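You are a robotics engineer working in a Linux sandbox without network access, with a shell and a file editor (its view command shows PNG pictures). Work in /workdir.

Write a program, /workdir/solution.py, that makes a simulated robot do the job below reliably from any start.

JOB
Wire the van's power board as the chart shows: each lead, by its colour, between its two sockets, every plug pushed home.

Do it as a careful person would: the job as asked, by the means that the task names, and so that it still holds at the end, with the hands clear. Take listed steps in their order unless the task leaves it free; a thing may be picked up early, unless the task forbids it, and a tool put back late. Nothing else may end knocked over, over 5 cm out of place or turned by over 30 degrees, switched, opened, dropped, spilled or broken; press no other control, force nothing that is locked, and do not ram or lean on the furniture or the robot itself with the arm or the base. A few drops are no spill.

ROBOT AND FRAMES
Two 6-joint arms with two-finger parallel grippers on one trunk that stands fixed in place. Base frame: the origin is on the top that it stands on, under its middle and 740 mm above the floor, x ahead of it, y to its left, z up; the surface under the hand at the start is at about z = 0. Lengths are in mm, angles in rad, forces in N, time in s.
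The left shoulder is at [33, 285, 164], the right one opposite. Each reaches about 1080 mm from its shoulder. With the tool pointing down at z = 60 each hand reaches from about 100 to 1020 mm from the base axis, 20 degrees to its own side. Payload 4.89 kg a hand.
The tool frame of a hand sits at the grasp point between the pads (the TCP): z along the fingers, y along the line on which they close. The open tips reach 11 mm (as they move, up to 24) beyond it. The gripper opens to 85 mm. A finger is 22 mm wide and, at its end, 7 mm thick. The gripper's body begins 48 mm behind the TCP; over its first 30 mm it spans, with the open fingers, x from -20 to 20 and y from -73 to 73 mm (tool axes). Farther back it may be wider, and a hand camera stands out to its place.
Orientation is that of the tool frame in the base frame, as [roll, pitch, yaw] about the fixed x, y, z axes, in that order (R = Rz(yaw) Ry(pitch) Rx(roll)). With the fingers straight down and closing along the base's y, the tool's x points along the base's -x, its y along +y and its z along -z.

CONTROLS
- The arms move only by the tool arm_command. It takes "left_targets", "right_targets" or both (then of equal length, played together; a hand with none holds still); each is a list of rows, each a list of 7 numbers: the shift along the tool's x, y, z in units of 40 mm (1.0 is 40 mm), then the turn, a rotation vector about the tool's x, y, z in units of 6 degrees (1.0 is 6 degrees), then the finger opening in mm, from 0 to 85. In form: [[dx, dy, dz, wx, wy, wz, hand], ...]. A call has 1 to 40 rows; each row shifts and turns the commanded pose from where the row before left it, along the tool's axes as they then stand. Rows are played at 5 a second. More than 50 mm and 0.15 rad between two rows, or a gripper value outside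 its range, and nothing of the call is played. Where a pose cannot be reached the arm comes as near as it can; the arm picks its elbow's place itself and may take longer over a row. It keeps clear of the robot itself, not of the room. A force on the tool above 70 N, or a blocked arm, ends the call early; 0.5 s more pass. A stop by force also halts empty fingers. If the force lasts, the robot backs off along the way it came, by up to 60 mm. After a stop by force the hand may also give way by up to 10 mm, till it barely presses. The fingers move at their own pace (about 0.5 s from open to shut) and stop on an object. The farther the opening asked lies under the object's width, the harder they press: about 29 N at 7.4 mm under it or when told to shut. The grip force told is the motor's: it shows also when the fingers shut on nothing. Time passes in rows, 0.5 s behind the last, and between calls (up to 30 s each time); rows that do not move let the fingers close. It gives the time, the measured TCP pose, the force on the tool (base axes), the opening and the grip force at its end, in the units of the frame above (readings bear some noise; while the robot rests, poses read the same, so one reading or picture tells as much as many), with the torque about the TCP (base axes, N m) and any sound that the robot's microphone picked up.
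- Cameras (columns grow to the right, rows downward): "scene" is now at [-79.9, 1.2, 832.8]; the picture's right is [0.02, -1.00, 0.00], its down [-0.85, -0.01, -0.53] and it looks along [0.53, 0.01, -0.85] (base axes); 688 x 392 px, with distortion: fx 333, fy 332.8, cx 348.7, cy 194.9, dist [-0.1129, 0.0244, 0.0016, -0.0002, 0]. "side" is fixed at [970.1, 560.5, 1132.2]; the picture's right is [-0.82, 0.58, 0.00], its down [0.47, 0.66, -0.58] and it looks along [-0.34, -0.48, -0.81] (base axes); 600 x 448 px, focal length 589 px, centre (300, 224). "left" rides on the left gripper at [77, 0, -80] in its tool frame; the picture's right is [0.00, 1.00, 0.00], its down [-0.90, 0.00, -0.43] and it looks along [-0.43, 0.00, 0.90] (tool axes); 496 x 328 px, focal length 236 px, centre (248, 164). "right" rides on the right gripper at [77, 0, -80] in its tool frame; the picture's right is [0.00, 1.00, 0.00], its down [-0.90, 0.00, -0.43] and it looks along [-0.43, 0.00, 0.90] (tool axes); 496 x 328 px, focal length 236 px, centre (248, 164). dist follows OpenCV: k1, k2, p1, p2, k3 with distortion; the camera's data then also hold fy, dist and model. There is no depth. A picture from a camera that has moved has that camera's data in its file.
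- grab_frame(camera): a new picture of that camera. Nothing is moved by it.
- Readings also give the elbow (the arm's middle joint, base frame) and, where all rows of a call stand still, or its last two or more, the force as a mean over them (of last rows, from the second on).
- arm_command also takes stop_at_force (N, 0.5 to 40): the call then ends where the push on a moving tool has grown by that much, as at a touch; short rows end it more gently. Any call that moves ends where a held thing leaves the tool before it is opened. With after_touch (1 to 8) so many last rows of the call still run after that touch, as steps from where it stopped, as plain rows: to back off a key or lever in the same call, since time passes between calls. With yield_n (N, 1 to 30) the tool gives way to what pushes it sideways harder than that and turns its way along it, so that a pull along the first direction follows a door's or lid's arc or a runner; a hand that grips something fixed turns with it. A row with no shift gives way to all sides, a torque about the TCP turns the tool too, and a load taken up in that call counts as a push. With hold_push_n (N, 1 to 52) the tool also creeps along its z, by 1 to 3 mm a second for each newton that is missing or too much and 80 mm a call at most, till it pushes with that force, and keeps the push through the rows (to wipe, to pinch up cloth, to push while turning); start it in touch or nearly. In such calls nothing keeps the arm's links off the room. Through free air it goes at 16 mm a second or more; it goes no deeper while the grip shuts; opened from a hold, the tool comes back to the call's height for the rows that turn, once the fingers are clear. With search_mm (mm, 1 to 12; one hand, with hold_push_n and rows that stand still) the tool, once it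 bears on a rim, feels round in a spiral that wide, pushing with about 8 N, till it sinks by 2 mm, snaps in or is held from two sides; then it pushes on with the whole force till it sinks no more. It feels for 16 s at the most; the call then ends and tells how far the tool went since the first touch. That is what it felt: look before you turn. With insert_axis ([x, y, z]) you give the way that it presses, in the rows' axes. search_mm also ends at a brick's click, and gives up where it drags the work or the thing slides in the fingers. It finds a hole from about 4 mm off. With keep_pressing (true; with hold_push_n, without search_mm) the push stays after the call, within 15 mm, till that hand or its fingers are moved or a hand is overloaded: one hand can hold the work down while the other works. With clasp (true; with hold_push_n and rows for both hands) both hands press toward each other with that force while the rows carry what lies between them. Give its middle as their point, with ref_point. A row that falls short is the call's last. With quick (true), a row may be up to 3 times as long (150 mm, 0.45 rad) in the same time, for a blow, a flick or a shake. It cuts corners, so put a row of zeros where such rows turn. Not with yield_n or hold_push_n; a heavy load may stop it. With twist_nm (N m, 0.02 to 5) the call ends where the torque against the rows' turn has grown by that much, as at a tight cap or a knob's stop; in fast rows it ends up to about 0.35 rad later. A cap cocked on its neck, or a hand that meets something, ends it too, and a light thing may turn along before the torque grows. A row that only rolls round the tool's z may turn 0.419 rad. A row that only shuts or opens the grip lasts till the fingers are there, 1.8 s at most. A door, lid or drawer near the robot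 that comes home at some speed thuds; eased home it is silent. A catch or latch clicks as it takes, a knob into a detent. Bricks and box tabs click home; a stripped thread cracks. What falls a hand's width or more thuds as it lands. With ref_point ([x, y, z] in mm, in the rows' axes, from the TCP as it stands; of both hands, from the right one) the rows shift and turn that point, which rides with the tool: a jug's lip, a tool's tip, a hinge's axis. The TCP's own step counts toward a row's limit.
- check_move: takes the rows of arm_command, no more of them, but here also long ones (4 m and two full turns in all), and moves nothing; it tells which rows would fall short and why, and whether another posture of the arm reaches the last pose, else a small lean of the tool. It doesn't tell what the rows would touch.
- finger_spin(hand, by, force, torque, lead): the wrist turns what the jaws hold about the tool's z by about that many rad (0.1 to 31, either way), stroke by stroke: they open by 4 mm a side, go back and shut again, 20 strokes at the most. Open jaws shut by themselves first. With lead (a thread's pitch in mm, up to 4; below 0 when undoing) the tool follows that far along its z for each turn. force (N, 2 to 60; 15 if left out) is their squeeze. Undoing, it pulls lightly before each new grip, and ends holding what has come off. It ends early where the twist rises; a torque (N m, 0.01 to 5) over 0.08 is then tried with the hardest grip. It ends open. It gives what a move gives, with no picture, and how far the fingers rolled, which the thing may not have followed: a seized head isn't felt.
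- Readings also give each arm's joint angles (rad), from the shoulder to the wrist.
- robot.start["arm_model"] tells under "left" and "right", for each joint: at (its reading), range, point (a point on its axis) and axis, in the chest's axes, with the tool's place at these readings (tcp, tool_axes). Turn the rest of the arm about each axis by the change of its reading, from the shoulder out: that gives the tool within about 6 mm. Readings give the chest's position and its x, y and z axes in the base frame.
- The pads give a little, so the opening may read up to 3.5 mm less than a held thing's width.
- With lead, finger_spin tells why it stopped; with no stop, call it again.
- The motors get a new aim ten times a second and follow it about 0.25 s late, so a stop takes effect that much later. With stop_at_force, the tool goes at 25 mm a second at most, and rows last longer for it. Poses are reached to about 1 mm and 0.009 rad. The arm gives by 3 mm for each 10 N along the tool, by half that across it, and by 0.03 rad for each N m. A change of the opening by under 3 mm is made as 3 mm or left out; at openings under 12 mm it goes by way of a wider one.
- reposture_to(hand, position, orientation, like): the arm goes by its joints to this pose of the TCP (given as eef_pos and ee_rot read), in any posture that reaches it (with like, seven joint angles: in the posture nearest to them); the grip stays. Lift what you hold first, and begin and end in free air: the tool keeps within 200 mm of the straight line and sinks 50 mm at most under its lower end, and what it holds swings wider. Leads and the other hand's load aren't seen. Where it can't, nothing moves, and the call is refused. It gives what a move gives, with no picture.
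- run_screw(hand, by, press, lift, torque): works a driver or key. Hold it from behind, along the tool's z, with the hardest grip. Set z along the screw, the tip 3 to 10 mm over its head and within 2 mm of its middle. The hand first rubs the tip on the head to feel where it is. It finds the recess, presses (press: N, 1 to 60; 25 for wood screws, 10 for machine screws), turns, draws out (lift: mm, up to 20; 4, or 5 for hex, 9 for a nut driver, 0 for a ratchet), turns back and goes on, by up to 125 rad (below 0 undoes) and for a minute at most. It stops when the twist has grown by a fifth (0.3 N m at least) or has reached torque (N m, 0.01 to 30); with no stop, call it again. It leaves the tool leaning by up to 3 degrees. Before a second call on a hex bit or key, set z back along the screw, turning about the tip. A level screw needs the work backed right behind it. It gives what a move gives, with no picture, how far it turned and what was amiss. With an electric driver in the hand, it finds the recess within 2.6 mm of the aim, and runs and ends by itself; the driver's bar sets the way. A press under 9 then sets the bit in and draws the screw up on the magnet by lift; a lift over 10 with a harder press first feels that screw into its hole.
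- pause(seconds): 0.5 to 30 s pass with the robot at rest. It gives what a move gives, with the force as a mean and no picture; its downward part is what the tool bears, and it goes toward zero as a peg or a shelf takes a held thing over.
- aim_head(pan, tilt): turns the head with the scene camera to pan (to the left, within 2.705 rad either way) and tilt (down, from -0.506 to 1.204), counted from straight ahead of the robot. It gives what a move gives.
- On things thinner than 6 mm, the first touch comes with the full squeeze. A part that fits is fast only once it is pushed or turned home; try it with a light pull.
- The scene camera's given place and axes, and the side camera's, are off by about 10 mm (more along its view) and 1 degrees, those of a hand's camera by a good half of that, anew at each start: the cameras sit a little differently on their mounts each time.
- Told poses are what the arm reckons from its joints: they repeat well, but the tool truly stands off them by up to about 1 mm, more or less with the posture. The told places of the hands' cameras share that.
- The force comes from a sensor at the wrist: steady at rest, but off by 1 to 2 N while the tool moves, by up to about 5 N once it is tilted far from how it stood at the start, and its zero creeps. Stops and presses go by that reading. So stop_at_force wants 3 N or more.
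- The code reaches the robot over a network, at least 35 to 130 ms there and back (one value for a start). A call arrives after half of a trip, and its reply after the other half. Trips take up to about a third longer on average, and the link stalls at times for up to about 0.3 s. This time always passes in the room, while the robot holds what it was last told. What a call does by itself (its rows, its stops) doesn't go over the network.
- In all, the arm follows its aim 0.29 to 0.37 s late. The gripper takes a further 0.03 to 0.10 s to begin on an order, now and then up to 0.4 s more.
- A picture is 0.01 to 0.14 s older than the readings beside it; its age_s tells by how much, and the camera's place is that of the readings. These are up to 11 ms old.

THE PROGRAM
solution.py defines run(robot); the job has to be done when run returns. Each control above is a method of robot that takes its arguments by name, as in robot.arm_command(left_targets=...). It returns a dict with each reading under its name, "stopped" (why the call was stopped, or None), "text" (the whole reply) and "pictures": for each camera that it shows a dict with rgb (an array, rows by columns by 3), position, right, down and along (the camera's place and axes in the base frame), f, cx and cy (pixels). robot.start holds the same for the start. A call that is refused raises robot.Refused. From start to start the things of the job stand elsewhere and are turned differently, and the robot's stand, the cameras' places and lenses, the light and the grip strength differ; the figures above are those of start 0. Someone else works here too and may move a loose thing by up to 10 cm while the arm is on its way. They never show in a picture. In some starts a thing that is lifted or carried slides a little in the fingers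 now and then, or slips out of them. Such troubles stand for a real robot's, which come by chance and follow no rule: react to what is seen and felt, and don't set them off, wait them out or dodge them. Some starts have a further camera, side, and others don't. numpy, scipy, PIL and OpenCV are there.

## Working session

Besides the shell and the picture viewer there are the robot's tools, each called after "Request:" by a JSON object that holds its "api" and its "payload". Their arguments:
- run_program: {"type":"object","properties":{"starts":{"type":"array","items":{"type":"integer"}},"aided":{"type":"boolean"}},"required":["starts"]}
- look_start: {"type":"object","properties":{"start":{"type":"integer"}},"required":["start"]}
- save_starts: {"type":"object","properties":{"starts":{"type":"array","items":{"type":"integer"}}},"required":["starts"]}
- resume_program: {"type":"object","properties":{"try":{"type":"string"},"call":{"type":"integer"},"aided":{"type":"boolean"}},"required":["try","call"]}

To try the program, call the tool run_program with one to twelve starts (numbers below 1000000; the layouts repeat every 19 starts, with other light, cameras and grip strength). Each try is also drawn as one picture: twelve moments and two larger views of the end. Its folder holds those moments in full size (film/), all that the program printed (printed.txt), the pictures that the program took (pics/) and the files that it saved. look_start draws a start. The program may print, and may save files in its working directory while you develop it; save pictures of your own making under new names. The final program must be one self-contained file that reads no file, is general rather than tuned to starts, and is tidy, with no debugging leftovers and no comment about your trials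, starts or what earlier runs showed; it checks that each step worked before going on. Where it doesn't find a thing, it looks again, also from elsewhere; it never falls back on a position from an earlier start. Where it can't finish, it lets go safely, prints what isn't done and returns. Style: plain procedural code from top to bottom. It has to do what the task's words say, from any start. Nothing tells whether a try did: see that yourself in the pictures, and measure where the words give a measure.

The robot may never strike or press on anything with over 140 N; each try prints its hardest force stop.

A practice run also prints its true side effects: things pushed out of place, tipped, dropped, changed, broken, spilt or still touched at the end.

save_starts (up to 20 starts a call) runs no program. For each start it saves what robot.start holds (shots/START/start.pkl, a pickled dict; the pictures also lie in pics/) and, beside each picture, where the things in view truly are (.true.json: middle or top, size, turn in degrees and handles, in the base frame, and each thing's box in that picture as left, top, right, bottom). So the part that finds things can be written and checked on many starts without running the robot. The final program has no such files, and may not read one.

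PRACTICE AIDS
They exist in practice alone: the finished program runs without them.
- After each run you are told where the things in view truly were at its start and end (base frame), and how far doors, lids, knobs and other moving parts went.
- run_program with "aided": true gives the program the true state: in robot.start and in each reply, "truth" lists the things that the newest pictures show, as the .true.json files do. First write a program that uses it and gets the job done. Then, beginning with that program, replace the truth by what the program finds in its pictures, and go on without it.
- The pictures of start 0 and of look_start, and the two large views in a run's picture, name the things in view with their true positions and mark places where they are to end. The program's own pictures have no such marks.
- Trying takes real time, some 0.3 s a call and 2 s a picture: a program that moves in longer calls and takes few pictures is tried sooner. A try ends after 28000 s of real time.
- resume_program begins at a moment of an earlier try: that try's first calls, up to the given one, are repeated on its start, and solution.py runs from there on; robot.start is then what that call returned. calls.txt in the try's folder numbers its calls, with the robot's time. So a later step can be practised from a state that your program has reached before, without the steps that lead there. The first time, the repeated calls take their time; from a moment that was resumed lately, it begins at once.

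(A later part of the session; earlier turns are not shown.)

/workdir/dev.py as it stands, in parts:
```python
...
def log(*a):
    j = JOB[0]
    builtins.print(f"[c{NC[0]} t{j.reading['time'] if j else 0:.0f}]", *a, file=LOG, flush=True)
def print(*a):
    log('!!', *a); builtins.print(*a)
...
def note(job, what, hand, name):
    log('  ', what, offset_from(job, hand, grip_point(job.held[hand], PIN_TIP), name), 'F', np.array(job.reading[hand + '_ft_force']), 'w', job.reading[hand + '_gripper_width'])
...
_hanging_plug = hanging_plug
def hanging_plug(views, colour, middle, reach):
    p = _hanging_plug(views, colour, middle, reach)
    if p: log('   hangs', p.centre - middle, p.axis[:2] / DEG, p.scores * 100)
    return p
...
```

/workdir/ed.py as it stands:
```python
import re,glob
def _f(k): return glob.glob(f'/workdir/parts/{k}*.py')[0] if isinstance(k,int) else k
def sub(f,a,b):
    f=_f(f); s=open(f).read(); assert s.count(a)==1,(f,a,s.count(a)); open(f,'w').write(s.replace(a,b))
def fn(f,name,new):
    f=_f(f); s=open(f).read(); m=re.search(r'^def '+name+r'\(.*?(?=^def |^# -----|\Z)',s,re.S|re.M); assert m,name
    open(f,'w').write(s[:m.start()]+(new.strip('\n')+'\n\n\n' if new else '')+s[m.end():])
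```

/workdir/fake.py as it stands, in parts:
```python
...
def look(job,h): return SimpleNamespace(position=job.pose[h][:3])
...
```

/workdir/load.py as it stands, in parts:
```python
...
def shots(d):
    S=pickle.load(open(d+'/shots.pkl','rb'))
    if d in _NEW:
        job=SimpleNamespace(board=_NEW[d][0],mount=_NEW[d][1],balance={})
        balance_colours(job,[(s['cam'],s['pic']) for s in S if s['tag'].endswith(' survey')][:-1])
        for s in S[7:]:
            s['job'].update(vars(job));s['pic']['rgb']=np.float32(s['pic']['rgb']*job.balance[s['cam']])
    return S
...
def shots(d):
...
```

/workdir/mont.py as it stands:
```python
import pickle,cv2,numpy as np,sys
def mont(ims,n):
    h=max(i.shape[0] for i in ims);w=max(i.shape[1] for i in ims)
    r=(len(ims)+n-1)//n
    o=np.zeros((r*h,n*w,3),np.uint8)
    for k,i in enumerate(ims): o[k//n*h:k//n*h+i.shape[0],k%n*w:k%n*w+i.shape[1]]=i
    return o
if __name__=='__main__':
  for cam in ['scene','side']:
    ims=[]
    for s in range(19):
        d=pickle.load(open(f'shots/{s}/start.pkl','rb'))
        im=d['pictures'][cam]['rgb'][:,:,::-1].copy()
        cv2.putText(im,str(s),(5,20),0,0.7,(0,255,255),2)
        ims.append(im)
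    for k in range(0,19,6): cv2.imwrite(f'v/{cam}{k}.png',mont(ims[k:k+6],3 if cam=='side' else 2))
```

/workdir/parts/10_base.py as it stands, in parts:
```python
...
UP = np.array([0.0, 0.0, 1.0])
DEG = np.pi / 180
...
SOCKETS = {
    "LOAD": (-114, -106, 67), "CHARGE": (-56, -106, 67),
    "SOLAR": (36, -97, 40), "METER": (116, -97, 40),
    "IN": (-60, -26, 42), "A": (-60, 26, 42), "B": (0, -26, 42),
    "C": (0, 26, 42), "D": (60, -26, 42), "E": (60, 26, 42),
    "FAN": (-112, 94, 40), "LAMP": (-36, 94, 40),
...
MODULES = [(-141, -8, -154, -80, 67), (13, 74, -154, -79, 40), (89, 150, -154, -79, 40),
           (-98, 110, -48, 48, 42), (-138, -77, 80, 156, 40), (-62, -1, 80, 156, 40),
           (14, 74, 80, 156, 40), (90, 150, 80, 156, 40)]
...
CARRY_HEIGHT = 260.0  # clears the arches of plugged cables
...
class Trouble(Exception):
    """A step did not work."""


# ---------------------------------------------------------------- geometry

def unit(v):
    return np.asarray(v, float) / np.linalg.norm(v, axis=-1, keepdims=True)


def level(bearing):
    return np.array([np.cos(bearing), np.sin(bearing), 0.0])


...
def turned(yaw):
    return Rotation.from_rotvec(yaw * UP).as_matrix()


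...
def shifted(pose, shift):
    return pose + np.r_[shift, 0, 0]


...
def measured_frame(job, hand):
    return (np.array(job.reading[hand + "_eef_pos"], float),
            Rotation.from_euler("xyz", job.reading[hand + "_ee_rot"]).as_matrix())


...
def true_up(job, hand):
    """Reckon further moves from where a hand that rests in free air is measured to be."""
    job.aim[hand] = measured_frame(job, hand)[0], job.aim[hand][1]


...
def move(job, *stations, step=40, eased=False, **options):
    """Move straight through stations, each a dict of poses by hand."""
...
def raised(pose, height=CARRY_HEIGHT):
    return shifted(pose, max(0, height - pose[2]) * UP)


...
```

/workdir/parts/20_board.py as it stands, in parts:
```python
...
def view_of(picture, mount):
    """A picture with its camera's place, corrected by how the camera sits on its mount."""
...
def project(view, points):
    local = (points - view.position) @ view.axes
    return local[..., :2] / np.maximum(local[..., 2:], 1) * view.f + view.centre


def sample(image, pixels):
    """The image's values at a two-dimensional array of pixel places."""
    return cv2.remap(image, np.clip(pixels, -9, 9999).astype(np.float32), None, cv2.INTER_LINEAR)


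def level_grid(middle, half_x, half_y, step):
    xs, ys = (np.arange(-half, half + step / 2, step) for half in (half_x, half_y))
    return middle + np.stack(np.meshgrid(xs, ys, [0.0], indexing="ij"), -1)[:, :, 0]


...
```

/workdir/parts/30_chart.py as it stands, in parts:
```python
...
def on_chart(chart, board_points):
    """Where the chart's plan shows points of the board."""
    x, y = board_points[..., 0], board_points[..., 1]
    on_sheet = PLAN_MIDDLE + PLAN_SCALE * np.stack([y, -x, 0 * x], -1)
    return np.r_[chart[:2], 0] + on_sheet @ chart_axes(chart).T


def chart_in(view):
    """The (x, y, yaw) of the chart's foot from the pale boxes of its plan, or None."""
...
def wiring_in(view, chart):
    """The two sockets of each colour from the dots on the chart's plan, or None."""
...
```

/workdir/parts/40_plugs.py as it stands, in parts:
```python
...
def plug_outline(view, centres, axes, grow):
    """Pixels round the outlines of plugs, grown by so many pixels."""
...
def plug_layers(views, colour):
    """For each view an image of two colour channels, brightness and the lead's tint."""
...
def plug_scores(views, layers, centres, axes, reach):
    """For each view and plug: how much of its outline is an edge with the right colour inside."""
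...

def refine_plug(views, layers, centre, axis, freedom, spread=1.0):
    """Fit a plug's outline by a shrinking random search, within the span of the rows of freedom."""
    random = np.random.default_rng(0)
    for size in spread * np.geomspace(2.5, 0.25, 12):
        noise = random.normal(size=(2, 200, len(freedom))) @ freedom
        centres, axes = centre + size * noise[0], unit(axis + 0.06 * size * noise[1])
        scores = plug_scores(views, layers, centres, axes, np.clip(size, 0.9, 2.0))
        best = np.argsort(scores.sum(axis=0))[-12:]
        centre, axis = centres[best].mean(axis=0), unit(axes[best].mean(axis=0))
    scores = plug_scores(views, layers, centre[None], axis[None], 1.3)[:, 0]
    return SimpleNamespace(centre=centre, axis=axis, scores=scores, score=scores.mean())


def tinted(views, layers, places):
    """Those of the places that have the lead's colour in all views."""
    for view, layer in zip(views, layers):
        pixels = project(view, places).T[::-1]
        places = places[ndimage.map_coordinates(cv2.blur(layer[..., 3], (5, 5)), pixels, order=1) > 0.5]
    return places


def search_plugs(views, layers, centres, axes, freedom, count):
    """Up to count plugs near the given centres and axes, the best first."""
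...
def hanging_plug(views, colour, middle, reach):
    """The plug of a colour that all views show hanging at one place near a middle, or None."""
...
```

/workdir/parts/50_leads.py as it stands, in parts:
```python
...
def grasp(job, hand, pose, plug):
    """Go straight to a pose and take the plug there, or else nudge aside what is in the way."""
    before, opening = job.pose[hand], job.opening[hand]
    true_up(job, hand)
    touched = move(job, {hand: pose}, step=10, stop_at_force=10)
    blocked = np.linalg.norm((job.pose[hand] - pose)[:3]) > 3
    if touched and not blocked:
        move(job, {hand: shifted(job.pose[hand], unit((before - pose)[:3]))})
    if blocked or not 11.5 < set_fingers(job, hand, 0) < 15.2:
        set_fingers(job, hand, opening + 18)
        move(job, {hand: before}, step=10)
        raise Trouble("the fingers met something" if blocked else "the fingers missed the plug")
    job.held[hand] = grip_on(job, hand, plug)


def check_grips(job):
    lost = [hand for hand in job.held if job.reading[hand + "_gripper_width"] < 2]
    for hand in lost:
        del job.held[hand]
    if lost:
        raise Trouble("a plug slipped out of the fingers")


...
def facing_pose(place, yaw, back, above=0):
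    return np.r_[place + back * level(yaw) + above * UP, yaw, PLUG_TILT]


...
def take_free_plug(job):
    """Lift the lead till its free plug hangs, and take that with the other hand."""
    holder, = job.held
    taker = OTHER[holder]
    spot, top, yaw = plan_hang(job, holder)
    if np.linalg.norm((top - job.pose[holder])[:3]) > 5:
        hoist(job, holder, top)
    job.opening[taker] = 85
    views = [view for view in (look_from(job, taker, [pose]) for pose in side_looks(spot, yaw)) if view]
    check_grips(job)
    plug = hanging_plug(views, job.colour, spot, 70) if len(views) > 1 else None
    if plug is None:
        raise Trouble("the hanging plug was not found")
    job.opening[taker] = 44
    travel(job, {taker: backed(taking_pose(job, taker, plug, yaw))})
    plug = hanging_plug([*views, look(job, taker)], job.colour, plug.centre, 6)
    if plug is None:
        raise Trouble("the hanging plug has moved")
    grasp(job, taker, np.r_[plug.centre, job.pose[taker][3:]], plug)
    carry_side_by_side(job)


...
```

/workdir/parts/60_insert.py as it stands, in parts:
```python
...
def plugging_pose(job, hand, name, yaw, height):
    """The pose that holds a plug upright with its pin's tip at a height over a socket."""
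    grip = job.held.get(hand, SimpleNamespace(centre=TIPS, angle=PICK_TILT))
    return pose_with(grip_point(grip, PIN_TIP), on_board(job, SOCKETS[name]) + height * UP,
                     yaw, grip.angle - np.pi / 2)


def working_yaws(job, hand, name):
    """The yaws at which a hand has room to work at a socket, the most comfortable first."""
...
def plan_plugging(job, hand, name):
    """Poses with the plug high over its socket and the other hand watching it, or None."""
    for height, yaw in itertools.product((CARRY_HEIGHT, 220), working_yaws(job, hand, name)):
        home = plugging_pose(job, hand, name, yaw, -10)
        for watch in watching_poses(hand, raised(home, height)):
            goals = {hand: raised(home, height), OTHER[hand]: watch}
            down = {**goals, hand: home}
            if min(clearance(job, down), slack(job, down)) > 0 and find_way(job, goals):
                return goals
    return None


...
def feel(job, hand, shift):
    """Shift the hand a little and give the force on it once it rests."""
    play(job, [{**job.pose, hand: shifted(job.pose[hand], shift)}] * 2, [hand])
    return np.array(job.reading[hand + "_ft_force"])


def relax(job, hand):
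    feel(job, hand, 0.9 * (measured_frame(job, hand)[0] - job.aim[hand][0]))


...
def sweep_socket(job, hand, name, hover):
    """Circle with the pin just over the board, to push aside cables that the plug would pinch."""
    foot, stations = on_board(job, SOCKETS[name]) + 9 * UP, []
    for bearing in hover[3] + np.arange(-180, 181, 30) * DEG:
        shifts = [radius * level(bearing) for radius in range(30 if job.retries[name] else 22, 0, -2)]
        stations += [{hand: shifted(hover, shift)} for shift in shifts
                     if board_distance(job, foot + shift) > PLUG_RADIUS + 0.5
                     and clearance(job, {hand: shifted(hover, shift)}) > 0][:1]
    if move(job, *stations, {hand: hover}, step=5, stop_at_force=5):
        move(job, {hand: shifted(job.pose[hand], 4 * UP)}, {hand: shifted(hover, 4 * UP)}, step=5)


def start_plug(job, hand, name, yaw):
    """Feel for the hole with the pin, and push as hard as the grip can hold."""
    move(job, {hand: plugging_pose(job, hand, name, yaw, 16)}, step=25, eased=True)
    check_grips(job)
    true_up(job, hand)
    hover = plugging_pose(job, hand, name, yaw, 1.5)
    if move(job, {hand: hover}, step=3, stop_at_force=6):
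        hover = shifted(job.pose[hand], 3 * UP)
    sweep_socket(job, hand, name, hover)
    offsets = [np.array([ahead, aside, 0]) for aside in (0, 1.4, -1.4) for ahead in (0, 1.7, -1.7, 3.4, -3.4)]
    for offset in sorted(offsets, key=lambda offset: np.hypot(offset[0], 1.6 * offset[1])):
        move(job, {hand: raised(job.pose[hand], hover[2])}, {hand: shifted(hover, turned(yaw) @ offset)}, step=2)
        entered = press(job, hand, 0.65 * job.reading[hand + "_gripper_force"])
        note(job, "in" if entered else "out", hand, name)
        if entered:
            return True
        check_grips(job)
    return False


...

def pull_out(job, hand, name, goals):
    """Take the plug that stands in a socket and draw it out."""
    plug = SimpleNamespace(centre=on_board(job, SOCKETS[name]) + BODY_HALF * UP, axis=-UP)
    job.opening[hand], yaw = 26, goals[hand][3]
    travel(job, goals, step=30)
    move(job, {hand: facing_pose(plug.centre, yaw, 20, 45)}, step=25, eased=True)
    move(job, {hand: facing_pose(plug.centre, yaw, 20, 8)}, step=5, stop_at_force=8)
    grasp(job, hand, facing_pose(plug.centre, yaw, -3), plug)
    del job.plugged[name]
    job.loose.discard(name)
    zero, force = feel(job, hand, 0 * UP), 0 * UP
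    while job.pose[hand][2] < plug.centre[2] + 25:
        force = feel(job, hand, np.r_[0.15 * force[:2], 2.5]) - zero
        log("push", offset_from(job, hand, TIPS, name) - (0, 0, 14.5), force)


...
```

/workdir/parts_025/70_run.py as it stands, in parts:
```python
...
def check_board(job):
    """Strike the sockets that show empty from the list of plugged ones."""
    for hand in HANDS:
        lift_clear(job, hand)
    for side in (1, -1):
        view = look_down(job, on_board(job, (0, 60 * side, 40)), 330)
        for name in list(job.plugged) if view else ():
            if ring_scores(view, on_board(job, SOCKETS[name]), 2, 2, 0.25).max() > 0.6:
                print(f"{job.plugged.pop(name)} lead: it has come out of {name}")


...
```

```bash
cd /workdir && cat > fp.py <<'E'
exec(open('load.py').read())
ims=[]
for d,i in (('025_start1',28),('025_start12',28),('025_start18',50)):
    S=shots('runs/'+d);s=S[i];job=SimpleNamespace(**s['job'])
    V=[view_of(S[k]['pic'],job.mount[S[k]['cam']]) for k in (i,i+1,i+2)]
    p=S[i+2]['job']['pose'][s['cam']]; spot=p[:3]-25*level(p[3])
    a=hanging_plug(V[:2],job.colour,spot,70);print(a and (a.centre-spot,a.axis,a.scores),[(t['centre']-spot) for q in S[i:i+3] for t in q['truth'] if t['name']==job.colour+' plug'])
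    for v in V:
        im=np.clip(v.rgb,0,255).astype(np.uint8)[:,:,::-1].copy()
        if a:
            for q in plug_outline(v,a.centre[None],a.axis[None],0)[0]: cv2.circle(im,tuple(int(x) for x in q),1,(0,0,255),-1)
        ims.append(im)
cv2.imwrite('v/a.png',mont(ims,3))
E
python fp.py
```

```text
(array([-0.17, -0.13, -0.05]), array([ 0.21,  0.18, -0.96]), array([0.79, 0.74], dtype=float32)) [array([-1.44, -5.08,  3.7 ]), array([ 35.56,  20.92, 285.7 ]), array([ 5.56, -9.08,  2.7 ]), array([ 35.56,  20.92, 285.7 ]), array([ 5.56, -9.08,  2.7 ]), array([ 35.56,  20.92, 285.7 ])]
(array([ 1.71, -0.43, -0.37]), array([-0.35,  0.34, -0.87]), array([0.65, 0.65], dtype=float32)) [array([-20.37,  37.15, 276.64]), array([ 2.63, -0.85,  0.64]), array([-20.37,  37.15, 276.64]), array([ 2.63, -0.85,  0.64]), array([-20.37,  37.15, 276.64]), array([ 2.63, -0.85,  0.64])]
(array([-0.4 , -0.2 ,  0.31]), array([ 0.38,  0.33, -0.87]), array([0.7 , 0.71], dtype=float32)) [array([ 1.22,  4.05, -1.85]), array([ 14.22,  38.05, 273.15]), array([-4.78,  5.05, -2.85]), array([ 14.22,  38.05, 273.15]), array([-4.78,  5.05, -2.85]), array([ 14.22,  38.05, 273.15])]
```

View /workdir/v/a.png

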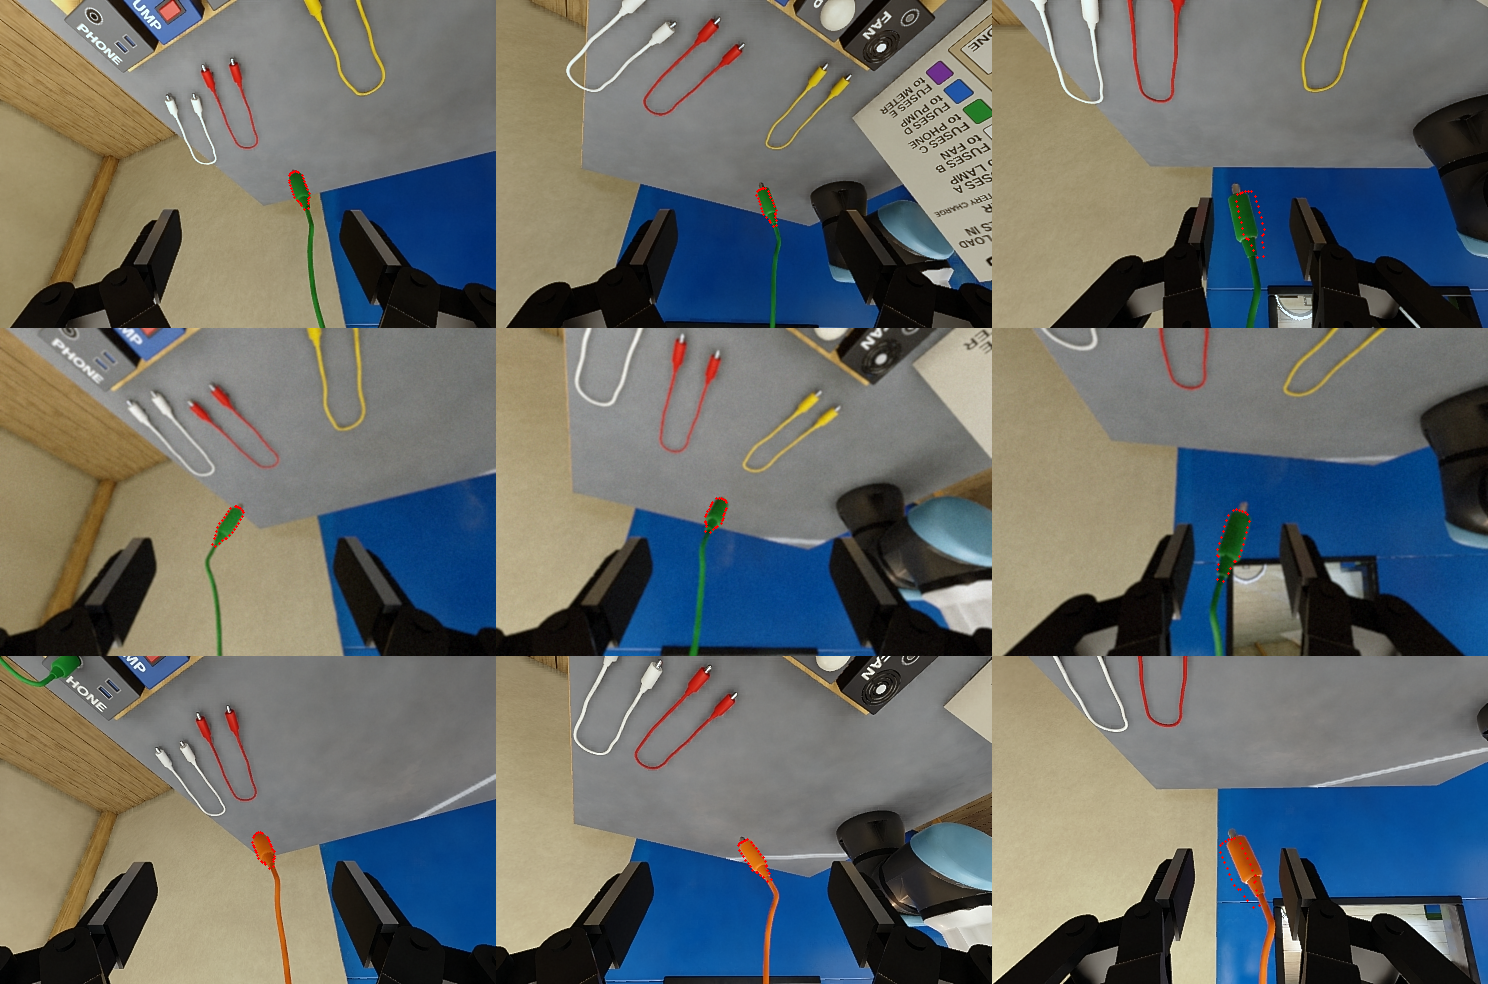

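```bash
cd /workdir && cat > fp.py <<'E'
exec(open('load.py').read())
d,i='025_start12',28
S=shots('runs/'+d);s=S[i];job=SimpleNamespace(**s['job'])
V=[view_of(S[k]['pic'],job.mount[S[k]['cam']]) for k in (i,i+1,i+2)]
p=S[i+2]['job']['pose'][s['cam']]; spot=p[:3]-25*level(p[3])
a=hanging_plug(V[:2],job.colour,spot,70)
L=plug_layers(V,'green')
print(plug_scores(V,L,a.centre[None],a.axis[None],1.3))
r=refine_plug(V,L,a.centre,a.axis,np.eye(3));print(r)
middle=a.centre;reach=6
layer = level_grid(middle, reach, reach, 3.0).reshape(-1, 3)
centres = np.vstack([layer + height * UP for height in np.arange(-reach / 2, reach, 3.0)])
leans = [-UP, *(unit(0.4 * level(bearing) - UP) for bearing in np.arange(0, 360, 60) * DEG)]
T=tinted(V,L,centres);print(len(T))
for q in search_plugs(V, L, T, leans, np.eye(3), 3): print(q)
E
python fp.py
```

```text
[[0.65]
 [0.65]
 [0.61]]
namespace(centre=array([505.12, 307.03, 214.49]), axis=array([-0.35,  0.33, -0.88]), scores=array([0.64, 0.63, 0.67], dtype=float32), score=np.float32(0.6453524))
57
namespace(centre=array([503.51, 313.23, 214.64]), axis=array([-0.19, -0.34, -0.92]), scores=array([0.23, 0.46, 0.74], dtype=float32), score=np.float32(0.47517896))
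```

```bash
cd /workdir && cat oo.py stats.py; python oo.py runs/014* runs/025* | cut -c1-400
```

```text
import sys,re
for d in sys.argv[1:]:
    T=open(d+'/log.txt').read()
    for blk in re.split(r'(?=\[c\d+ t\d+\] plug_in)',T)[1:]:
        L=blk.splitlines(); n=sum(' out ' in l for l in L); st=[l for l in L if 'STOP' in l and ('sweep' in l or 'start_plug' in l)]
        if n or st:
            tb=[re.search(r'\[[^c].*tilt \S+',l)[0] for l in L[1:4] if 'true-bel' in l and L[0].split()[4] in l][:1]
            print(d[5:],L[0].split()[0],*L[0].split()[3:6],'outs',n,[re.search(r'row \d+',l)[0]+l[-12:-5] for l in st],re.sub(' +',' ',str(tb)),re.sub(' +',' ',str([re.search(r'pin.*>\d+',l)[0] for l in L[:6] if 'seen-' in l])))
import sys,re,numpy as np
for d in sys.argv[1:]:
    L=open(d+'/log.txt').read().splitlines(); out=[];F=[];g=0
    for l in L:
        t=l.split('] ',1)[-1].strip()
        if t.startswith('grasp') and 'width 1' in t: g=t.split()[4]
        if t.startswith('plug_in'): out.append(t.split()[2][0]+t.split()[3]+':'); F=[]
        elif t.startswith('push'): F.append(float(re.findall(r'-?\d+\.?\d*',t)[5]))
        elif t.startswith('heard: snap'): out[-1]+='%d'%max(F[-4:] or [0])
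        elif t.startswith('heard'): out.append('<'+t[7:]+'>')
        elif t.startswith('out '): out[-1]+='o'
        elif t.startswith('press_on'): out[-1]+='S'; F=[]
        elif t.startswith('let_hang'): out.append('H')
        elif t.startswith('unplug'): out.append('U')
        elif t.startswith('adopt'): out[-1]+='m'
        elif t.startswith('!!'): out.append('!'+l[2:l.index(' ')])
    print(d[5:],'grip',g,' '.join(out),L[-1])
014_start16 [c524 red right LOAD outs 0 ["row 2g', 'pr"] ['[ 0.7 0.1 -0.9] tilt 5'] ['pin [ 3.5 0. -3. ] angle 62>53']
014_start7 [c152 green left PHONE outs 1 [] ['[-0.7 -0.1 -0.9] tilt 2'] ['pin [ 3. 0. -2.7] angle 59>49']
025_start1 [c238 yellow right CHARGE outs 0 ['row 3eep_soc'] ['[0.2 0.5 0.3] tilt 1'] ['pin [1.1 0. 0.4] angle 61>59']
025_start10 [c134 green right C outs 10 ['row 3eep_soc'] ['[ 0.5 -0.2 1.2] tilt 1'] ['pin [-0.2 0. 1.4] angle 59>60']
025_start10 [c320 yellow right CHARGE outs 0 ['row 3eep_soc'] ['[-0.2 -0. 0.4] tilt 3'] ['pin [ 1.3 0. -0.6] angle 61>56']
025_start11 [c505 red right LOAD outs 0 ['row 2eep_soc'] ['[ 0.4 -0. -1.4] tilt 4'] ['pin [ 1.7 0. -2.3] angle 62>57']
025_start12 [c75 purple right METER outs 1 [] [] ['pin [ 2.7 0. -0.1] angle 60>44']
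025_start12 [c159 green right C outs 2 ['row 3eep_soc'] ['[ 0.3 -0.1 0.9] tilt 2'] ['pin [ 0.1 0. -1. ] angle 60>54']
025_start12 [c272 yellow right CHARGE outs 8 ['row 5start_p'] ['[-0.4 -0.1 -0.2] tilt 2'] ['pin [-3.6 0. -2.5] angle 61>55']
025_start12 [c383 orange right A outs 0 ['row 3eep_soc'] ['[-0.8 -0.2 0.4] tilt 1'] ['pin [-3.6 0. -1.1] angle 60>58']
025_start12 [c454 blue right D outs 2 [] [] ['pin [-3.6 0. 5.5] angle 60>61']
025_start12 [c712 white right B outs 15 ['row 4eep_soc'] ['[-1.2 -0.3 1.3] tilt 1'] ['pin [-2.4 0. 1.1] angle 60>60']
025_start12 [c825 white right B outs 2 ['row 5start_p'] ['[ 2.6 -0.3 -0.3] tilt 18'] ['pin [ 2.2 0. -6.9] angle 60>41']
025_start12 [c866 white left FAN outs 4 [] ['[ 0.2 -0.5 -0.3] tilt 2'] ['pin [2.4 0. 0.6] angle 60>63']
025_start12 [c966 red right LOAD outs 15 [] ['[ 0.2 -0.6 0.2] tilt 2'] ['pin [-1. 0. 3.4] angle 61>56']
025_start12 [c1071 red right LOAD outs 14 [] ['[ 1.2 -0.8 -2.6] tilt 3'] ['pin [0.7 0. 0.3] angle 61>54']
025_start13 [c241 yellow left SOLAR outs 11 [] ['[-0.6 0.5 2.3] tilt 5'] ['pin [1.6 0. 1.4] angle 62>55']
025_start13 [c687 orange right A outs 1 [] ['[0.5 0.4 4.8] tilt 6'] ['pin [2.7 0. 3.6] angle 56>50']
025_start13 [c1195 red right LOAD outs 15 [] ['[-0.5 -0.1 -0.4] tilt 3'] ['pin [ 1.3 0. -0.8] angle 59>55']
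025_start13 [c1293 red right LOAD outs 2 [] ['[ 0.6 0.6 -1.1] tilt 15'] ['pin [ 5.9 0. -5. ] angle 59>43']
025_start14 [c268 yellow right CHARGE outs 0 ['row 3eep_soc'] ['[1.1 0. 0.7] tilt 2'] ['pin [ 0.3 0. -0.6] angle 60>59']
025_start14 [c511 blue left PUMP outs 1 [] [] ['pin [ 0.9 0. -1.5] angle 60>58']
025_start14 [c617 red right LOAD outs 2 ['row 3eep_soc'] ['[0.3 0.4 0.4] tilt 1'] ['pin [ 0.6 0. -1. ] angle 61>58']
025_start15 [c193 yellow left SOLAR outs 0 ['row 32eep_soc'] ['[-0.7 -0.3 -0.6] tilt 1'] ['pin [ 0.2 0. -0.7] angle 60>59']
025_start15 [c218 yellow right CHARGE outs 14 ['row 2eep_soc'] ['[ 0.7 0. -0.8] tilt 2'] ['pin [ 2.2 0. -2.2] angle 62>55']
025_start15 [c499 white right B outs 0 ['row 2eep_soc'] ['[-0.6 0.1 0.7] tilt 1'] ['pin [0.4 0. 1.1] angle 59>58']
025_start15 [c593 red right LOAD outs 2 ['row 3eep_soc'] ['[-0.1 -0.3 -0.8] tilt 3'] ['pin [ 1.9 0. -2.2] angle 63>57']
025_start18 [c176 green left PHONE outs 2 [] ['[-0.2 -0.4 -1.1] tilt 1'] ['pin [ 1.9 0. -1.2] angle 60>54']
025_start18 [c318 orange right A outs 15 [] ['[-0.8 -0.8 3.3] tilt 2'] ['pin [-1.5 0. 5.3] angle 61>64']
025_start18 [c679 red right LOAD outs 2 ['row 3eep_soc'] ['[ 0.1 0. -1.3] tilt 3'] ['pin [ 1.1 0. -0.8] angle 62>61']
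025_start3 [c599 red right LOAD outs 0 ['row 3eep_soc'] ['[0.4 0.1 0.4] tilt 3'] ['pin [ 2.3 0. -1.3] angle 59>54']
025_start9 [c228 yellow right CHARGE outs 10 ['row 3eep_soc'] ['[ 0.7 -0.7 -0.1] tilt 2'] ['pin [ 1.5 0. -0.7] angle 62>59']
025_start9 [c599 red right LOAD outs 0 ['row 2eep_soc'] ['[ 0.2 -0. -0.3] tilt 3'] ['pin [ 1. 0. -1.3] angle 62>58']
```

```bash
cd /workdir && grep -H '!!' runs/012*/log.txt runs/014*/log.txt runs/025*/log.txt | sed 's/runs.//; s/.log.txt:.*!! / /' | grep -v "All leads" | uniq -c | cut -c1-120; python stats.py runs/025* | cut -c1-260
```

```text
      1 012_start13 blue lead: the fingers met something
      7 012_start13 blue lead: there is no room at D
      1 012_start16 green lead: the plug has slid in the fingers
      7 012_start16 green lead: there is no room at C
      2 012_start5 orange lead: the fingers met something
      1 012_start7 blue lead: the fingers met something
      7 012_start7 blue lead: there is no room at D
      1 012_start8 green lead: the fingers met something
      7 012_start8 green lead: there is no room at C
      1 014_start13 yellow lead: the fingers met something
      1 014_start13 yellow lead: the hanging plug was not found
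      5 014_start13 orange lead: the fingers missed the plug
      1 014_start16 green lead: the hanging plug has moved
      1 014_start17 yellow lead: the fingers met something
      1 014_start4 green lead: the hanging plug has moved
      1 014_start4 yellow lead: the hanging plug was not found
      1 014_start6 orange lead: the fingers met something
      1 014_start7 white lead: the plug has slid in the fingers
      1 025_start1 green lead: the hanging plug has moved
      2 025_start10 blue lead: the plug is no longer where it was
     10 025_start12 white lead: the plug has slid in the fingers
      1 025_start12 white lead: the pin did not find B
      1 025_start12 red lead: the pin did not find LOAD
      1 025_start13 yellow lead: the hanging plug has moved
      1 025_start13 yellow lead: the plug did not go home in SOLAR
     30 025_start13 yellow lead: the fingers missed the plug
      1 025_start13 orange lead: the plug did not go home in A
     29 025_start13 orange lead: the fingers missed the plug
      1 025_start13 red lead: the pin did not find LOAD
      1 025_start13 yellow lead: it has come out of SOLAR
      1 025_start13 orange lead: it has come out of A
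      6 025_start13 yellow lead: the fingers missed the plug
      6 025_start13 orange lead: the fingers missed the plug
      6 025_start13 yellow lead: the fingers missed the plug
      6 025_start13 orange lead: the fingers missed the plug
      1 025_start13 Not wired: orange, yellow
      5 025_start14 purple lead: the plug is no longer where it was
      6 025_start14 orange lead: the lead was not found
      2 025_start14 white lead: no clear way for the arms
      1 025_start14 white lead: the plugs are out of reach
      1 025_start14 white lead: stopped in row 15 (left hand): the force on the tool passed its limit at 82 N (the readi
      2 025_start14 white lead: no clear way for the arms
     12 025_start14 orange lead: the lead was not found
      1 025_start14 Not wired: orange
      1 025_start18 orange lead: the hanging plug has moved
      1 025_start18 orange lead: the pin did not find A
025_start1 grip 30.6 lE:11 rMETER:19 H !133 rC:8 lPHONE:12 lSOLAR:9 rCHARGE:19 rA:11 lLAMP:19 rD:10 lPUMP:17 rB:10 lFAN:11 lIN:9 rLOAD:12 !551 [c551 t1168] END real 2022
025_start10 grip 30.4 lE:16 rMETER:15 H rC:ooooooooooS17 lPHONE:10 lSOLAR:9 rCHARGE:17 H rA:12 lLAMP:11 !431 !436 H rD:12 lPUMP:14 rB:9 lFAN:S21 lIN:14 rLOAD:10 !679 [c679 t1347] END real 2313
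025_start11 grip 43.1 lE:14 rMETER:16 rC:12 lPHONE:12 lSOLAR:15 rCHARGE:9 rA:20 lLAMP:11 rD:15 lPUMP:22 rB:20 lFAN:21 lIN:21 rLOAD:9 !535 [c535 t1128] END real 1888
025_start12 grip 42.5 lE:20 rMETER:oS21 H rC:oo26 lPHONE:19 lSOLAR:13 rCHARGE:oooooooo11 rA:16 lLAMP:20 rD:oo15 lPUMP:21 rB: !545 H rB: !562 H rB: !579 H rB: !596 H rB: !613 H rB: !630 H rB: !647 H rB: !664 H rB: !681 H rB: !698 H rB:ooooooooooooooo !824 rB:oo
025_start13 grip 32.9 lE:S21 rMETER:9 H rC:16 lPHONE:9 H !231 lSOLAR:oooooooooooS !388 U !396 U !404 U !412 U !420 U !428 U !436 U !444 U !452 U !460 U !468 U !476 U !484 U !492 U !500 U !508 U !516 U !524 U !532 U !540 U !548 U !556 U !564 U !572 U !580 U !58
025_start14 grip 26.8 !33 !38 !43 !48 !53 lE:10 rMETER:16 rC:9 lPHONE:17 lSOLAR:9 rCHARGE:17 !320 !349 !378 !407 !436 !465 rD:12 lPUMP:11 !538 !541 !544 !549 !552 !556 lIN:S22 rLOAD:ooS22 !703 !732 !761 !790 !819 !848 rB:15 lFAN:S17 !980 !1009 !1038 !1067 !109
025_start15 grip 38.6 lE:20 rMETER:12 rC:15 lPHONE:13 lSOLAR:16 rCHARGE:oooooooooooooo19 rA:18 lLAMP:19 rD:20 lPUMP:20 rB:10 lFAN:9 lIN:12 rLOAD:oo12 !636 [c636 t1248] END real 2169
025_start18 grip 29.6 lE:S22 rMETER:S23 rC:12 lPHONE:12 lSOLAR:11 rCHARGE:9 H !308 rA:ooooooooooooooo !432 rA:S22 lLAMP:11 rD:12 lPUMP:14 rB:11 lFAN:8 lIN:11 rLOAD:oo17 !724 [c724 t1366] END real 2332
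025_start3 grip 26.9 lE:S19 rMETER:S22 rC:S17 lPHONE:13 H lSOLAR:S15 rCHARGE:S18 rA:10 lLAMP:16 rD:12 lPUMP:9 rB:12 lFAN:S15 lIN:12 rLOAD:12 !630 [c630 t1277] END real 2246
025_start9 grip 39.1 lE:9 rMETER:17 rC:12 lPHONE:11 H lSOLAR:11 rCHARGE:ooooooooooS18 rA:13 lLAMP:13 rD:11 lPUMP:12 rB:20 lFAN:17 lIN:12 rLOAD:15 !631 [c631 t1213] END real 2108
```

```bash
cd /workdir && cat > e.py <<'E'
exec(open('ed.py').read())
sub(1,'''    """A step did not work."""
''','''    """A step did not work."""


class Missed(Trouble):
    """The fingers shut on no plug."""
''')
sub(5,'''        raise Trouble("the fingers met something" if blocked else "the fingers missed the plug")''',
'''        raise Trouble("the fingers met something") if blocked else Missed("the fingers missed the plug")''')
sub(5,'''    plug = hanging_plug([*views, look(job, taker)], job.colour, plug.centre, 6)
    if plug is None:
''','''    views.append(look(job, taker))
    plug = refine_plug(views, plug_layers(views, job.colour), plug.centre, plug.axis, np.eye(3))
    if plug.scores.min() < 0.35:
''')
sub(4,'freedom, spread=1.0):','freedom):')
sub(4,'spread * np.geomspace','np.geomspace')
sub(4,'def hanging_plug(views, colour, middle, reach):','def hanging_plug(views, colour, middle, reach=70):')
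sub(5,'job.colour, spot, 70)','job.colour, spot)')
sub('dev.py','def hanging_plug(views, colour, middle, reach):','def hanging_plug(views, colour, middle, reach=70):')
fn(6,'press','''
def is_caught(job, hand):
    """Whether the pin is held from both sides."""
    aside = level(job.pose[hand][3] + np.pi / 2)
    there, back, _ = [feel(job, hand, shift * aside) @ aside for shift in (1.5, -3, 1.5)]
    log("   caught %.1f" % (back - there))
    return back - there > 2


def press(job, hand, limit):
    """Push down by small steps, giving way sideways; tell whether the pin went into the hole."""
    zero, force, heights, job.snapped = feel(job, hand, 0 * UP), 0 * UP, [], False
    for _ in range(30):
        seated = job.snapped
        force = feel(job, hand, np.r_[0.15 * force[:2], -1.6]) - zero
        log("push", np.r_[0, 0, measured_frame(job, hand)[0][2] - job.touch], force)
        if force[2] > 2:
            heights.append(measured_frame(job, hand)[0][2])
        sunk = heights[0] - heights[-1] if heights else 0
        if force[2] > (11 if seated or sunk < 0.9 else limit):
            break
    relax(job, hand)
    log("   depth %.1f" % (job.touch - measured_frame(job, hand)[0][2]), job.snapped, np.array(job.reading[hand + "_ft_force"]) - zero)
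    return job.snapped or (sunk > 1.5 and is_caught(job, hand))


def touch_down(job, hand, name, yaw):
    """Touch the board beside a socket with the pin; give the pose that holds it just over the hole."""
    level_with = plugging_pose(job, hand, name, yaw, 0)
    high, near, low = ({hand: shifted(level_with, 7 * level(yaw) + height * UP)} for height in (16, 5, -8))
    move(job, high, step=25, eased=True)
    check_grips(job)
    true_up(job, hand)
    if not move(job, near, step=3, stop_at_force=6):
        move(job, low, step=0.6, stop_at_force=4)
    hover = np.r_[level_with[:2], job.pose[hand][2] + 2, level_with[3:]]
    job.touch = measured_frame(job, hand)[0][2]
    log("   touch %.1f" % (job.pose[hand][2] - level_with[2]), np.array(job.reading[hand + "_ft_force"]))
    feel(job, hand, 2 * UP)
    log("   rose %.1f" % (measured_frame(job, hand)[0][2] - job.touch), np.array(job.reading[hand + "_ft_force"]))
    true_up(job, hand)
    return hover
''')
sub(6,'range(30 if job.retries[name] else 22, 0, -2)','range(28 if job.retries[name] else 16, 0, -2)')
fn(6,'start_plug','''
def start_plug(job, hand, name, yaw):
    """Feel for the hole with the pin, and push as hard as the grip can hold."""
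    hover = touch_down(job, hand, name, yaw)
    if job.plugged and not job.held[hand].misses:
        sweep_socket(job, hand, name, hover)
    for ahead, aside in ((0, 0), (1.7, 0), (-1.7, 0), (0, 1.4), (0, -1.4), (3.4, 0), (-3.4, 0),
                         (1.7, 1.4), (1.7, -1.4), (-1.7, 1.4), (-1.7, -1.4)):
        spot = shifted(hover, turned(yaw) @ (ahead, aside, 0))
        move(job, {hand: raised(job.pose[hand], hover[2])}, {hand: spot}, step=2)
        entered = press(job, hand, 0.65 * job.reading[hand + "_gripper_force"])
        note(job, "in" if entered else "out", hand, name)
        if entered:
            return True
        check_grips(job)
    return False
''')
sub(6,'''    grasp(job, hand, facing_pose(plug.centre, yaw, -3), plug)
    del job.plugged[name]
    job.loose.discard(name)
''','''    try:
        grasp(job, hand, facing_pose(plug.centre, yaw, -3), plug)
    except Missed:
        strike(job, name)
        raise
    strike(job, name)
''')
sub(6,'''def pull_out(''','''def strike(job, name):
    del job.plugged[name]
    job.loose.discard(name)


def pull_out(''')
sub(7,'''                print(f"{job.plugged.pop(name)} lead: it has come out of {name}")
''','''                print(f"{job.plugged[name]} lead: it has come out of {name}")
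                strike(job, name)
''')
sub(6,'''    for height, yaw in itertools.product((CARRY_HEIGHT, 220), working_yaws(job, hand, name)):''',
'''    yaws = np.roll(working_yaws(job, hand, name), -(job.retries[name] // 2))
    for height, yaw in itertools.product((CARRY_HEIGHT, 220), yaws):''')
E
python e.py; cat fake.py | head -60; cat sp.py; grep -n "def test\|chart" -l *.py
```

```text
# kinematic dry run of the planning with perfect perception
exec(open("load.py").read())
import traceback
class Fake:
    def __init__(s,start):
        s.start=start; s.r=dict(start); s.t=0; s.n=0
        s.f={h:(np.array(start[h+'_eef_pos']),Rotation.from_euler('xyz',start[h+'_ee_rot']).as_matrix()) for h in HANDS}
    def arm_command(s,**k):
        for h in HANDS:
            for row in k.get(h+'_targets',[]):
                p,R=s.f[h]; row=np.array(row)
                assert np.linalg.norm(row[:3])*40<=50 and np.linalg.norm(row[3:6])*6*DEG<=.15,row
                s.f[h]=(p+R@row[:3]*40,R@Rotation.from_rotvec(row[3:6]*6*DEG).as_matrix())
                s.r[h+'_gripper_width']=max(14,row[6])
            s.r[h+'_eef_pos']=s.f[h][0]; s.r[h+'_ee_rot']=Rotation.from_matrix(s.f[h][1]).as_euler('xyz')
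        s.t+=.6+.2*max(len(k.get(h+'_targets',[])) for h in HANDS); s.n+=1
        s.r.update(stopped=None,text='heard: snap',time=s.t); return dict(s.r)
def look(job,h): return SimpleNamespace(position=job.pose[h][:3])
def note(*a): pass
def measure_grip(*a): pass
def lying_plugs(job,view,colour,middle,reach,least=0):
    return [p for p in PL.get(colour,[]) if np.abs(p.centre-middle)[:2].max()<reach]
def hanging_plug(views,colour,middle,reach):
    if reach<10: return SimpleNamespace(centre=middle,axis=-UP)
    return SimpleNamespace(centre=middle+np.random.uniform(-12,12,3),axis=-UP)
def start_plug(job,hand,name,yaw):
    move(job,{hand:plugging_pose(job,hand,name,yaw,-8.5)}); INFO.append(f'{hand[0]}{name}{round(-SIDE[hand]*wrap(yaw-np.pi)/DEG)}'); job.snapped=True; return True
def clutter(v,p): return 0
def sits_flush(*a): return True
def log(*a): pass
INFO=[];_play=play;MINC=[99]
def play(job,steps,hands,**k):
    c=min(clearance(job,p) for p in steps)
    if c<-1: INFO.append(f'CLR{c:.0f}:'+'>'.join(f'{f.name}:{f.lineno}' for f in traceback.extract_stack()[-4:-2]))
    return _play(job,steps,hands,**k)
CH={0:(274,19,-.03),1:(292,-14,.08),4:(306,-56,0),5:(282,-67,.1),6:(290,-18,.13),7:(301,18,-.06),8:(276,2,0),13:(287,-90,.11),14:(270,17,.05),16:(306,-135,.09)}
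def setup(s):
    global PL
    T={}
    for t in json.load(open(glob.glob(f'shots/{s}/pics/*scene.true.json')[0]))['things']:
        if 'plug' in t['name']: T.setdefault(t['name'].split()[0],[]).append(t)
    y0=round((np.mean([t['centre'][1] for c in('red','yellow','white') for t in T.get(c,[])])+np.mean([t['centre'][1] for c in('green','orange') for t in T.get(c,[])]))/100)*50
    PL={}
    for c,ts in T.items():
        for t in ts:
            a=level((t['yaw']+90)*DEG); a*=-np.sign(a[1]*(t['centre'][1]-y0))
            PL.setdefault(c,[]).append(SimpleNamespace(centre=np.array(t['centre']),axis=a,score=.7))
    for c,x,sd in(('purple',450,1),('blue',470,-1)):
        PL[c]=[SimpleNamespace(centre=np.array([x+d,y0+sd*250,7.]),axis=level(-sd*np.pi/2),score=.7) for d in(-22,22)]
    job=new_job(Fake(pickle.load(open(f'shots/{s}/start.pkl','rb'))))
    job.board=np.array([489,y0,0,0.]); job.chart=np.array(CH[s],float); job.chart_doubt=0
    job.wiring=dict(red=['LOAD','IN'],yellow=['SOLAR','CHARGE'],orange=['A','LAMP'],white=['B','FAN'],green=['C','PHONE'],blue=['D','PUMP'],purple=['E','METER'])
    return job
if __name__=='__main__':
  for s in map(int,sys.argv[1:]):
    job=setup(s); t0=time.time(); out=[]
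    travel(job,{h:rest_pose(job,h) for h in HANDS})
    for c in wiring_order(job):
        job.colour=c;o=c[:2]+':'
        try:
# start pictures, white-balanced
exec(open('load.py').read())
def start_views():
  for s in [*range(19),*range(100,160)]:
    st=pickle.load(open(f'shots/{s}/start.pkl','rb'))
    for h in HANDS:
        v=view_of(st['pictures'][h],np.zeros(6));T=json.load(open(f'shots/{s}/pics/000_{h}.true.json'))['things']
        P=np.array([t['centre'] for t in T if 'lead' in t['name'] or 'plug' in t['name']])
        g=np.vstack([level_grid(p*(1,1,0),25,25,5.).reshape(-1,3) for p in P]);g=g[g[:,0]<680];u=project(v,g);u=u[(u>2).all(1)&(u<(492,190)).all(1)]
        c=np.median(sample(v.rgb,u[None])[0],0);v.rgb=np.float32(v.rgb*np.clip(c.mean()/c,.8,1.25))
        yield s,h,v,T
e2.py
fake.py
solution.py
t2.py
```

```bash
cd /workdir && cat > ct.py <<'E'
exec(open('load.py').read())
W=dict(red=['LOAD','IN'],yellow=['CHARGE','SOLAR'],orange=['A','LAMP'],white=['B','FAN'],green=['C','PHONE'],blue=['D','PUMP'],purple=['METER','E'])
for d in sorted(sum((glob.glob(p) for p in sys.argv[1].split()),[])):
    S=shots(d);s=[s for s in S if s['tag'].endswith(' survey')][-1];job=SimpleNamespace(**s['job']);view=view_of(s['pic'],job.mount[s['cam']])
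    chart=chart_in(view);w=wiring_in(view,chart) if chart is not None else None
    dots = np.array(list(SOCKETS.values()))[:, None] + level_grid(0, 3, 3, 3.0).reshape(-1, 3)
    boxes = np.vstack([level_grid(np.array([x0 + x1, y0 + y1, 0]) / 2, 24, 30, 6.0) for x0, x1, y0, y1, _ in MODULES])
    paper = np.median(sample(view.rgb, project(view, on_chart(chart, boxes))), axis=(0, 1))
    inks = np.median(sample(view.rgb, project(view, on_chart(chart, dots))), axis=1) / paper
    hue, sat, _ = cv2.cvtColor(inks[None].astype(np.float32), cv2.COLOR_RGB2HSV)[0].T
    print(d[5:],w==W,paper.round(),hue[[0,5,11,1,2]].round(),np.sort(sat)[1:3])
E
(AUG=hi python ct.py 'runs/025*' > o1.txt 2>&1 & AUG=lo python ct.py 'runs/025*' > o2.txt 2>&1; wait); cat o1.txt o2.txt
```

```text
025_start1 True [242. 237. 220.] [ 5. 28. 29. 54. 55.] [0.07 0.48]
025_start10 True [232. 227. 209.] [ 4. 27. 27. 57. 51.] [0.07 0.54]
025_start11 True [255. 254. 241.] [ 4. 31. 31. 55. 51.] [0.05 0.26]
025_start12 True [255. 255. 248.] [ 6. 32. 32. 54. 54.] [0.03 0.48]
025_start13 True [246. 234. 211.] [ 3. 24. 25. 49. 49.] [0.07 0.39]
025_start14 True [255. 255. 255.] [ 6. 33. 35. 55. 57.] [0.   0.42]
025_start15 True [219. 211. 192.] [ 5. 26. 25. 52. 50.] [0.07 0.39]
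025_start18 True [254. 250. 229.] [ 6. 30. 31. 54. 54.] [0.1  0.54]
025_start3 True [254. 251. 237.] [ 3. 28. 29. 50. 50.] [0.07 0.45]
025_start9 True [226. 223. 207.] [ 4. 23. 27. 52. 56.] [0.07 0.59]
025_start1 True [144. 140. 129.] [ 4. 29. 29. 54. 53.] [0.06 0.35]
025_start10 True [123. 120. 109.] [ 3. 29. 27. 50. 55.] [0.07 0.41]
025_start11 True [141. 138. 129.] [ 7. 29. 29. 51. 52.] [0.07 0.26]
025_start12 True [144. 139. 133.] [ 7. 31. 31. 54. 54.] [0.06 0.41]
025_start13 True [134. 127. 114.] [ 5. 25. 26. 50. 51.] [0.05 0.34]
025_start14 True [149. 147. 140.] [ 6. 31. 29. 53. 52.] [0.04 0.35]
025_start15 False [141. 135. 123.] [ 4. 27. 28. 51. 51.] [0.07 0.24]
025_start18 True [137. 134. 122.] [ 7. 29. 30. 50. 51.] [0.06 0.34]
025_start3 True [142. 139. 131.] [ 3. 29. 29. 52. 52.] [0.04 0.39]
025_start9 True [134. 131. 121.] [ 3. 28. 28. 51. 52.] [0.08 0.37]
```

```bash
cd /workdir && cat > fp.py <<'E'
exec(open('load.py').read())
ims=[]
for d in ('11','15'):
    S=shots('runs/025_start'+d);s=[s for s in S if s['tag'].endswith(' survey')][-1];job=SimpleNamespace(**s['job']);view=view_of(s['pic'],job.mount[s['cam']])
    chart=chart_in(view);u=project(view,on_chart(chart,np.array(list(SOCKETS.values()))));m=u.mean(0)
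    im=cv2.resize(cv2.getRectSubPix(np.uint8(np.clip(view.rgb[:,:,::-1],0,255)),(200,180),tuple(map(float,m))),None,fx=3,fy=3,interpolation=cv2.INTER_CUBIC)
    for q in u: cv2.circle(im,tuple(int(x) for x in (q-m+(100,90))*3),2,(0,0,0),-1)
    ims.append(im)
cv2.imwrite('v/a.png',mont(ims,2))
E
python fp.py
```

```text
(no output)
```

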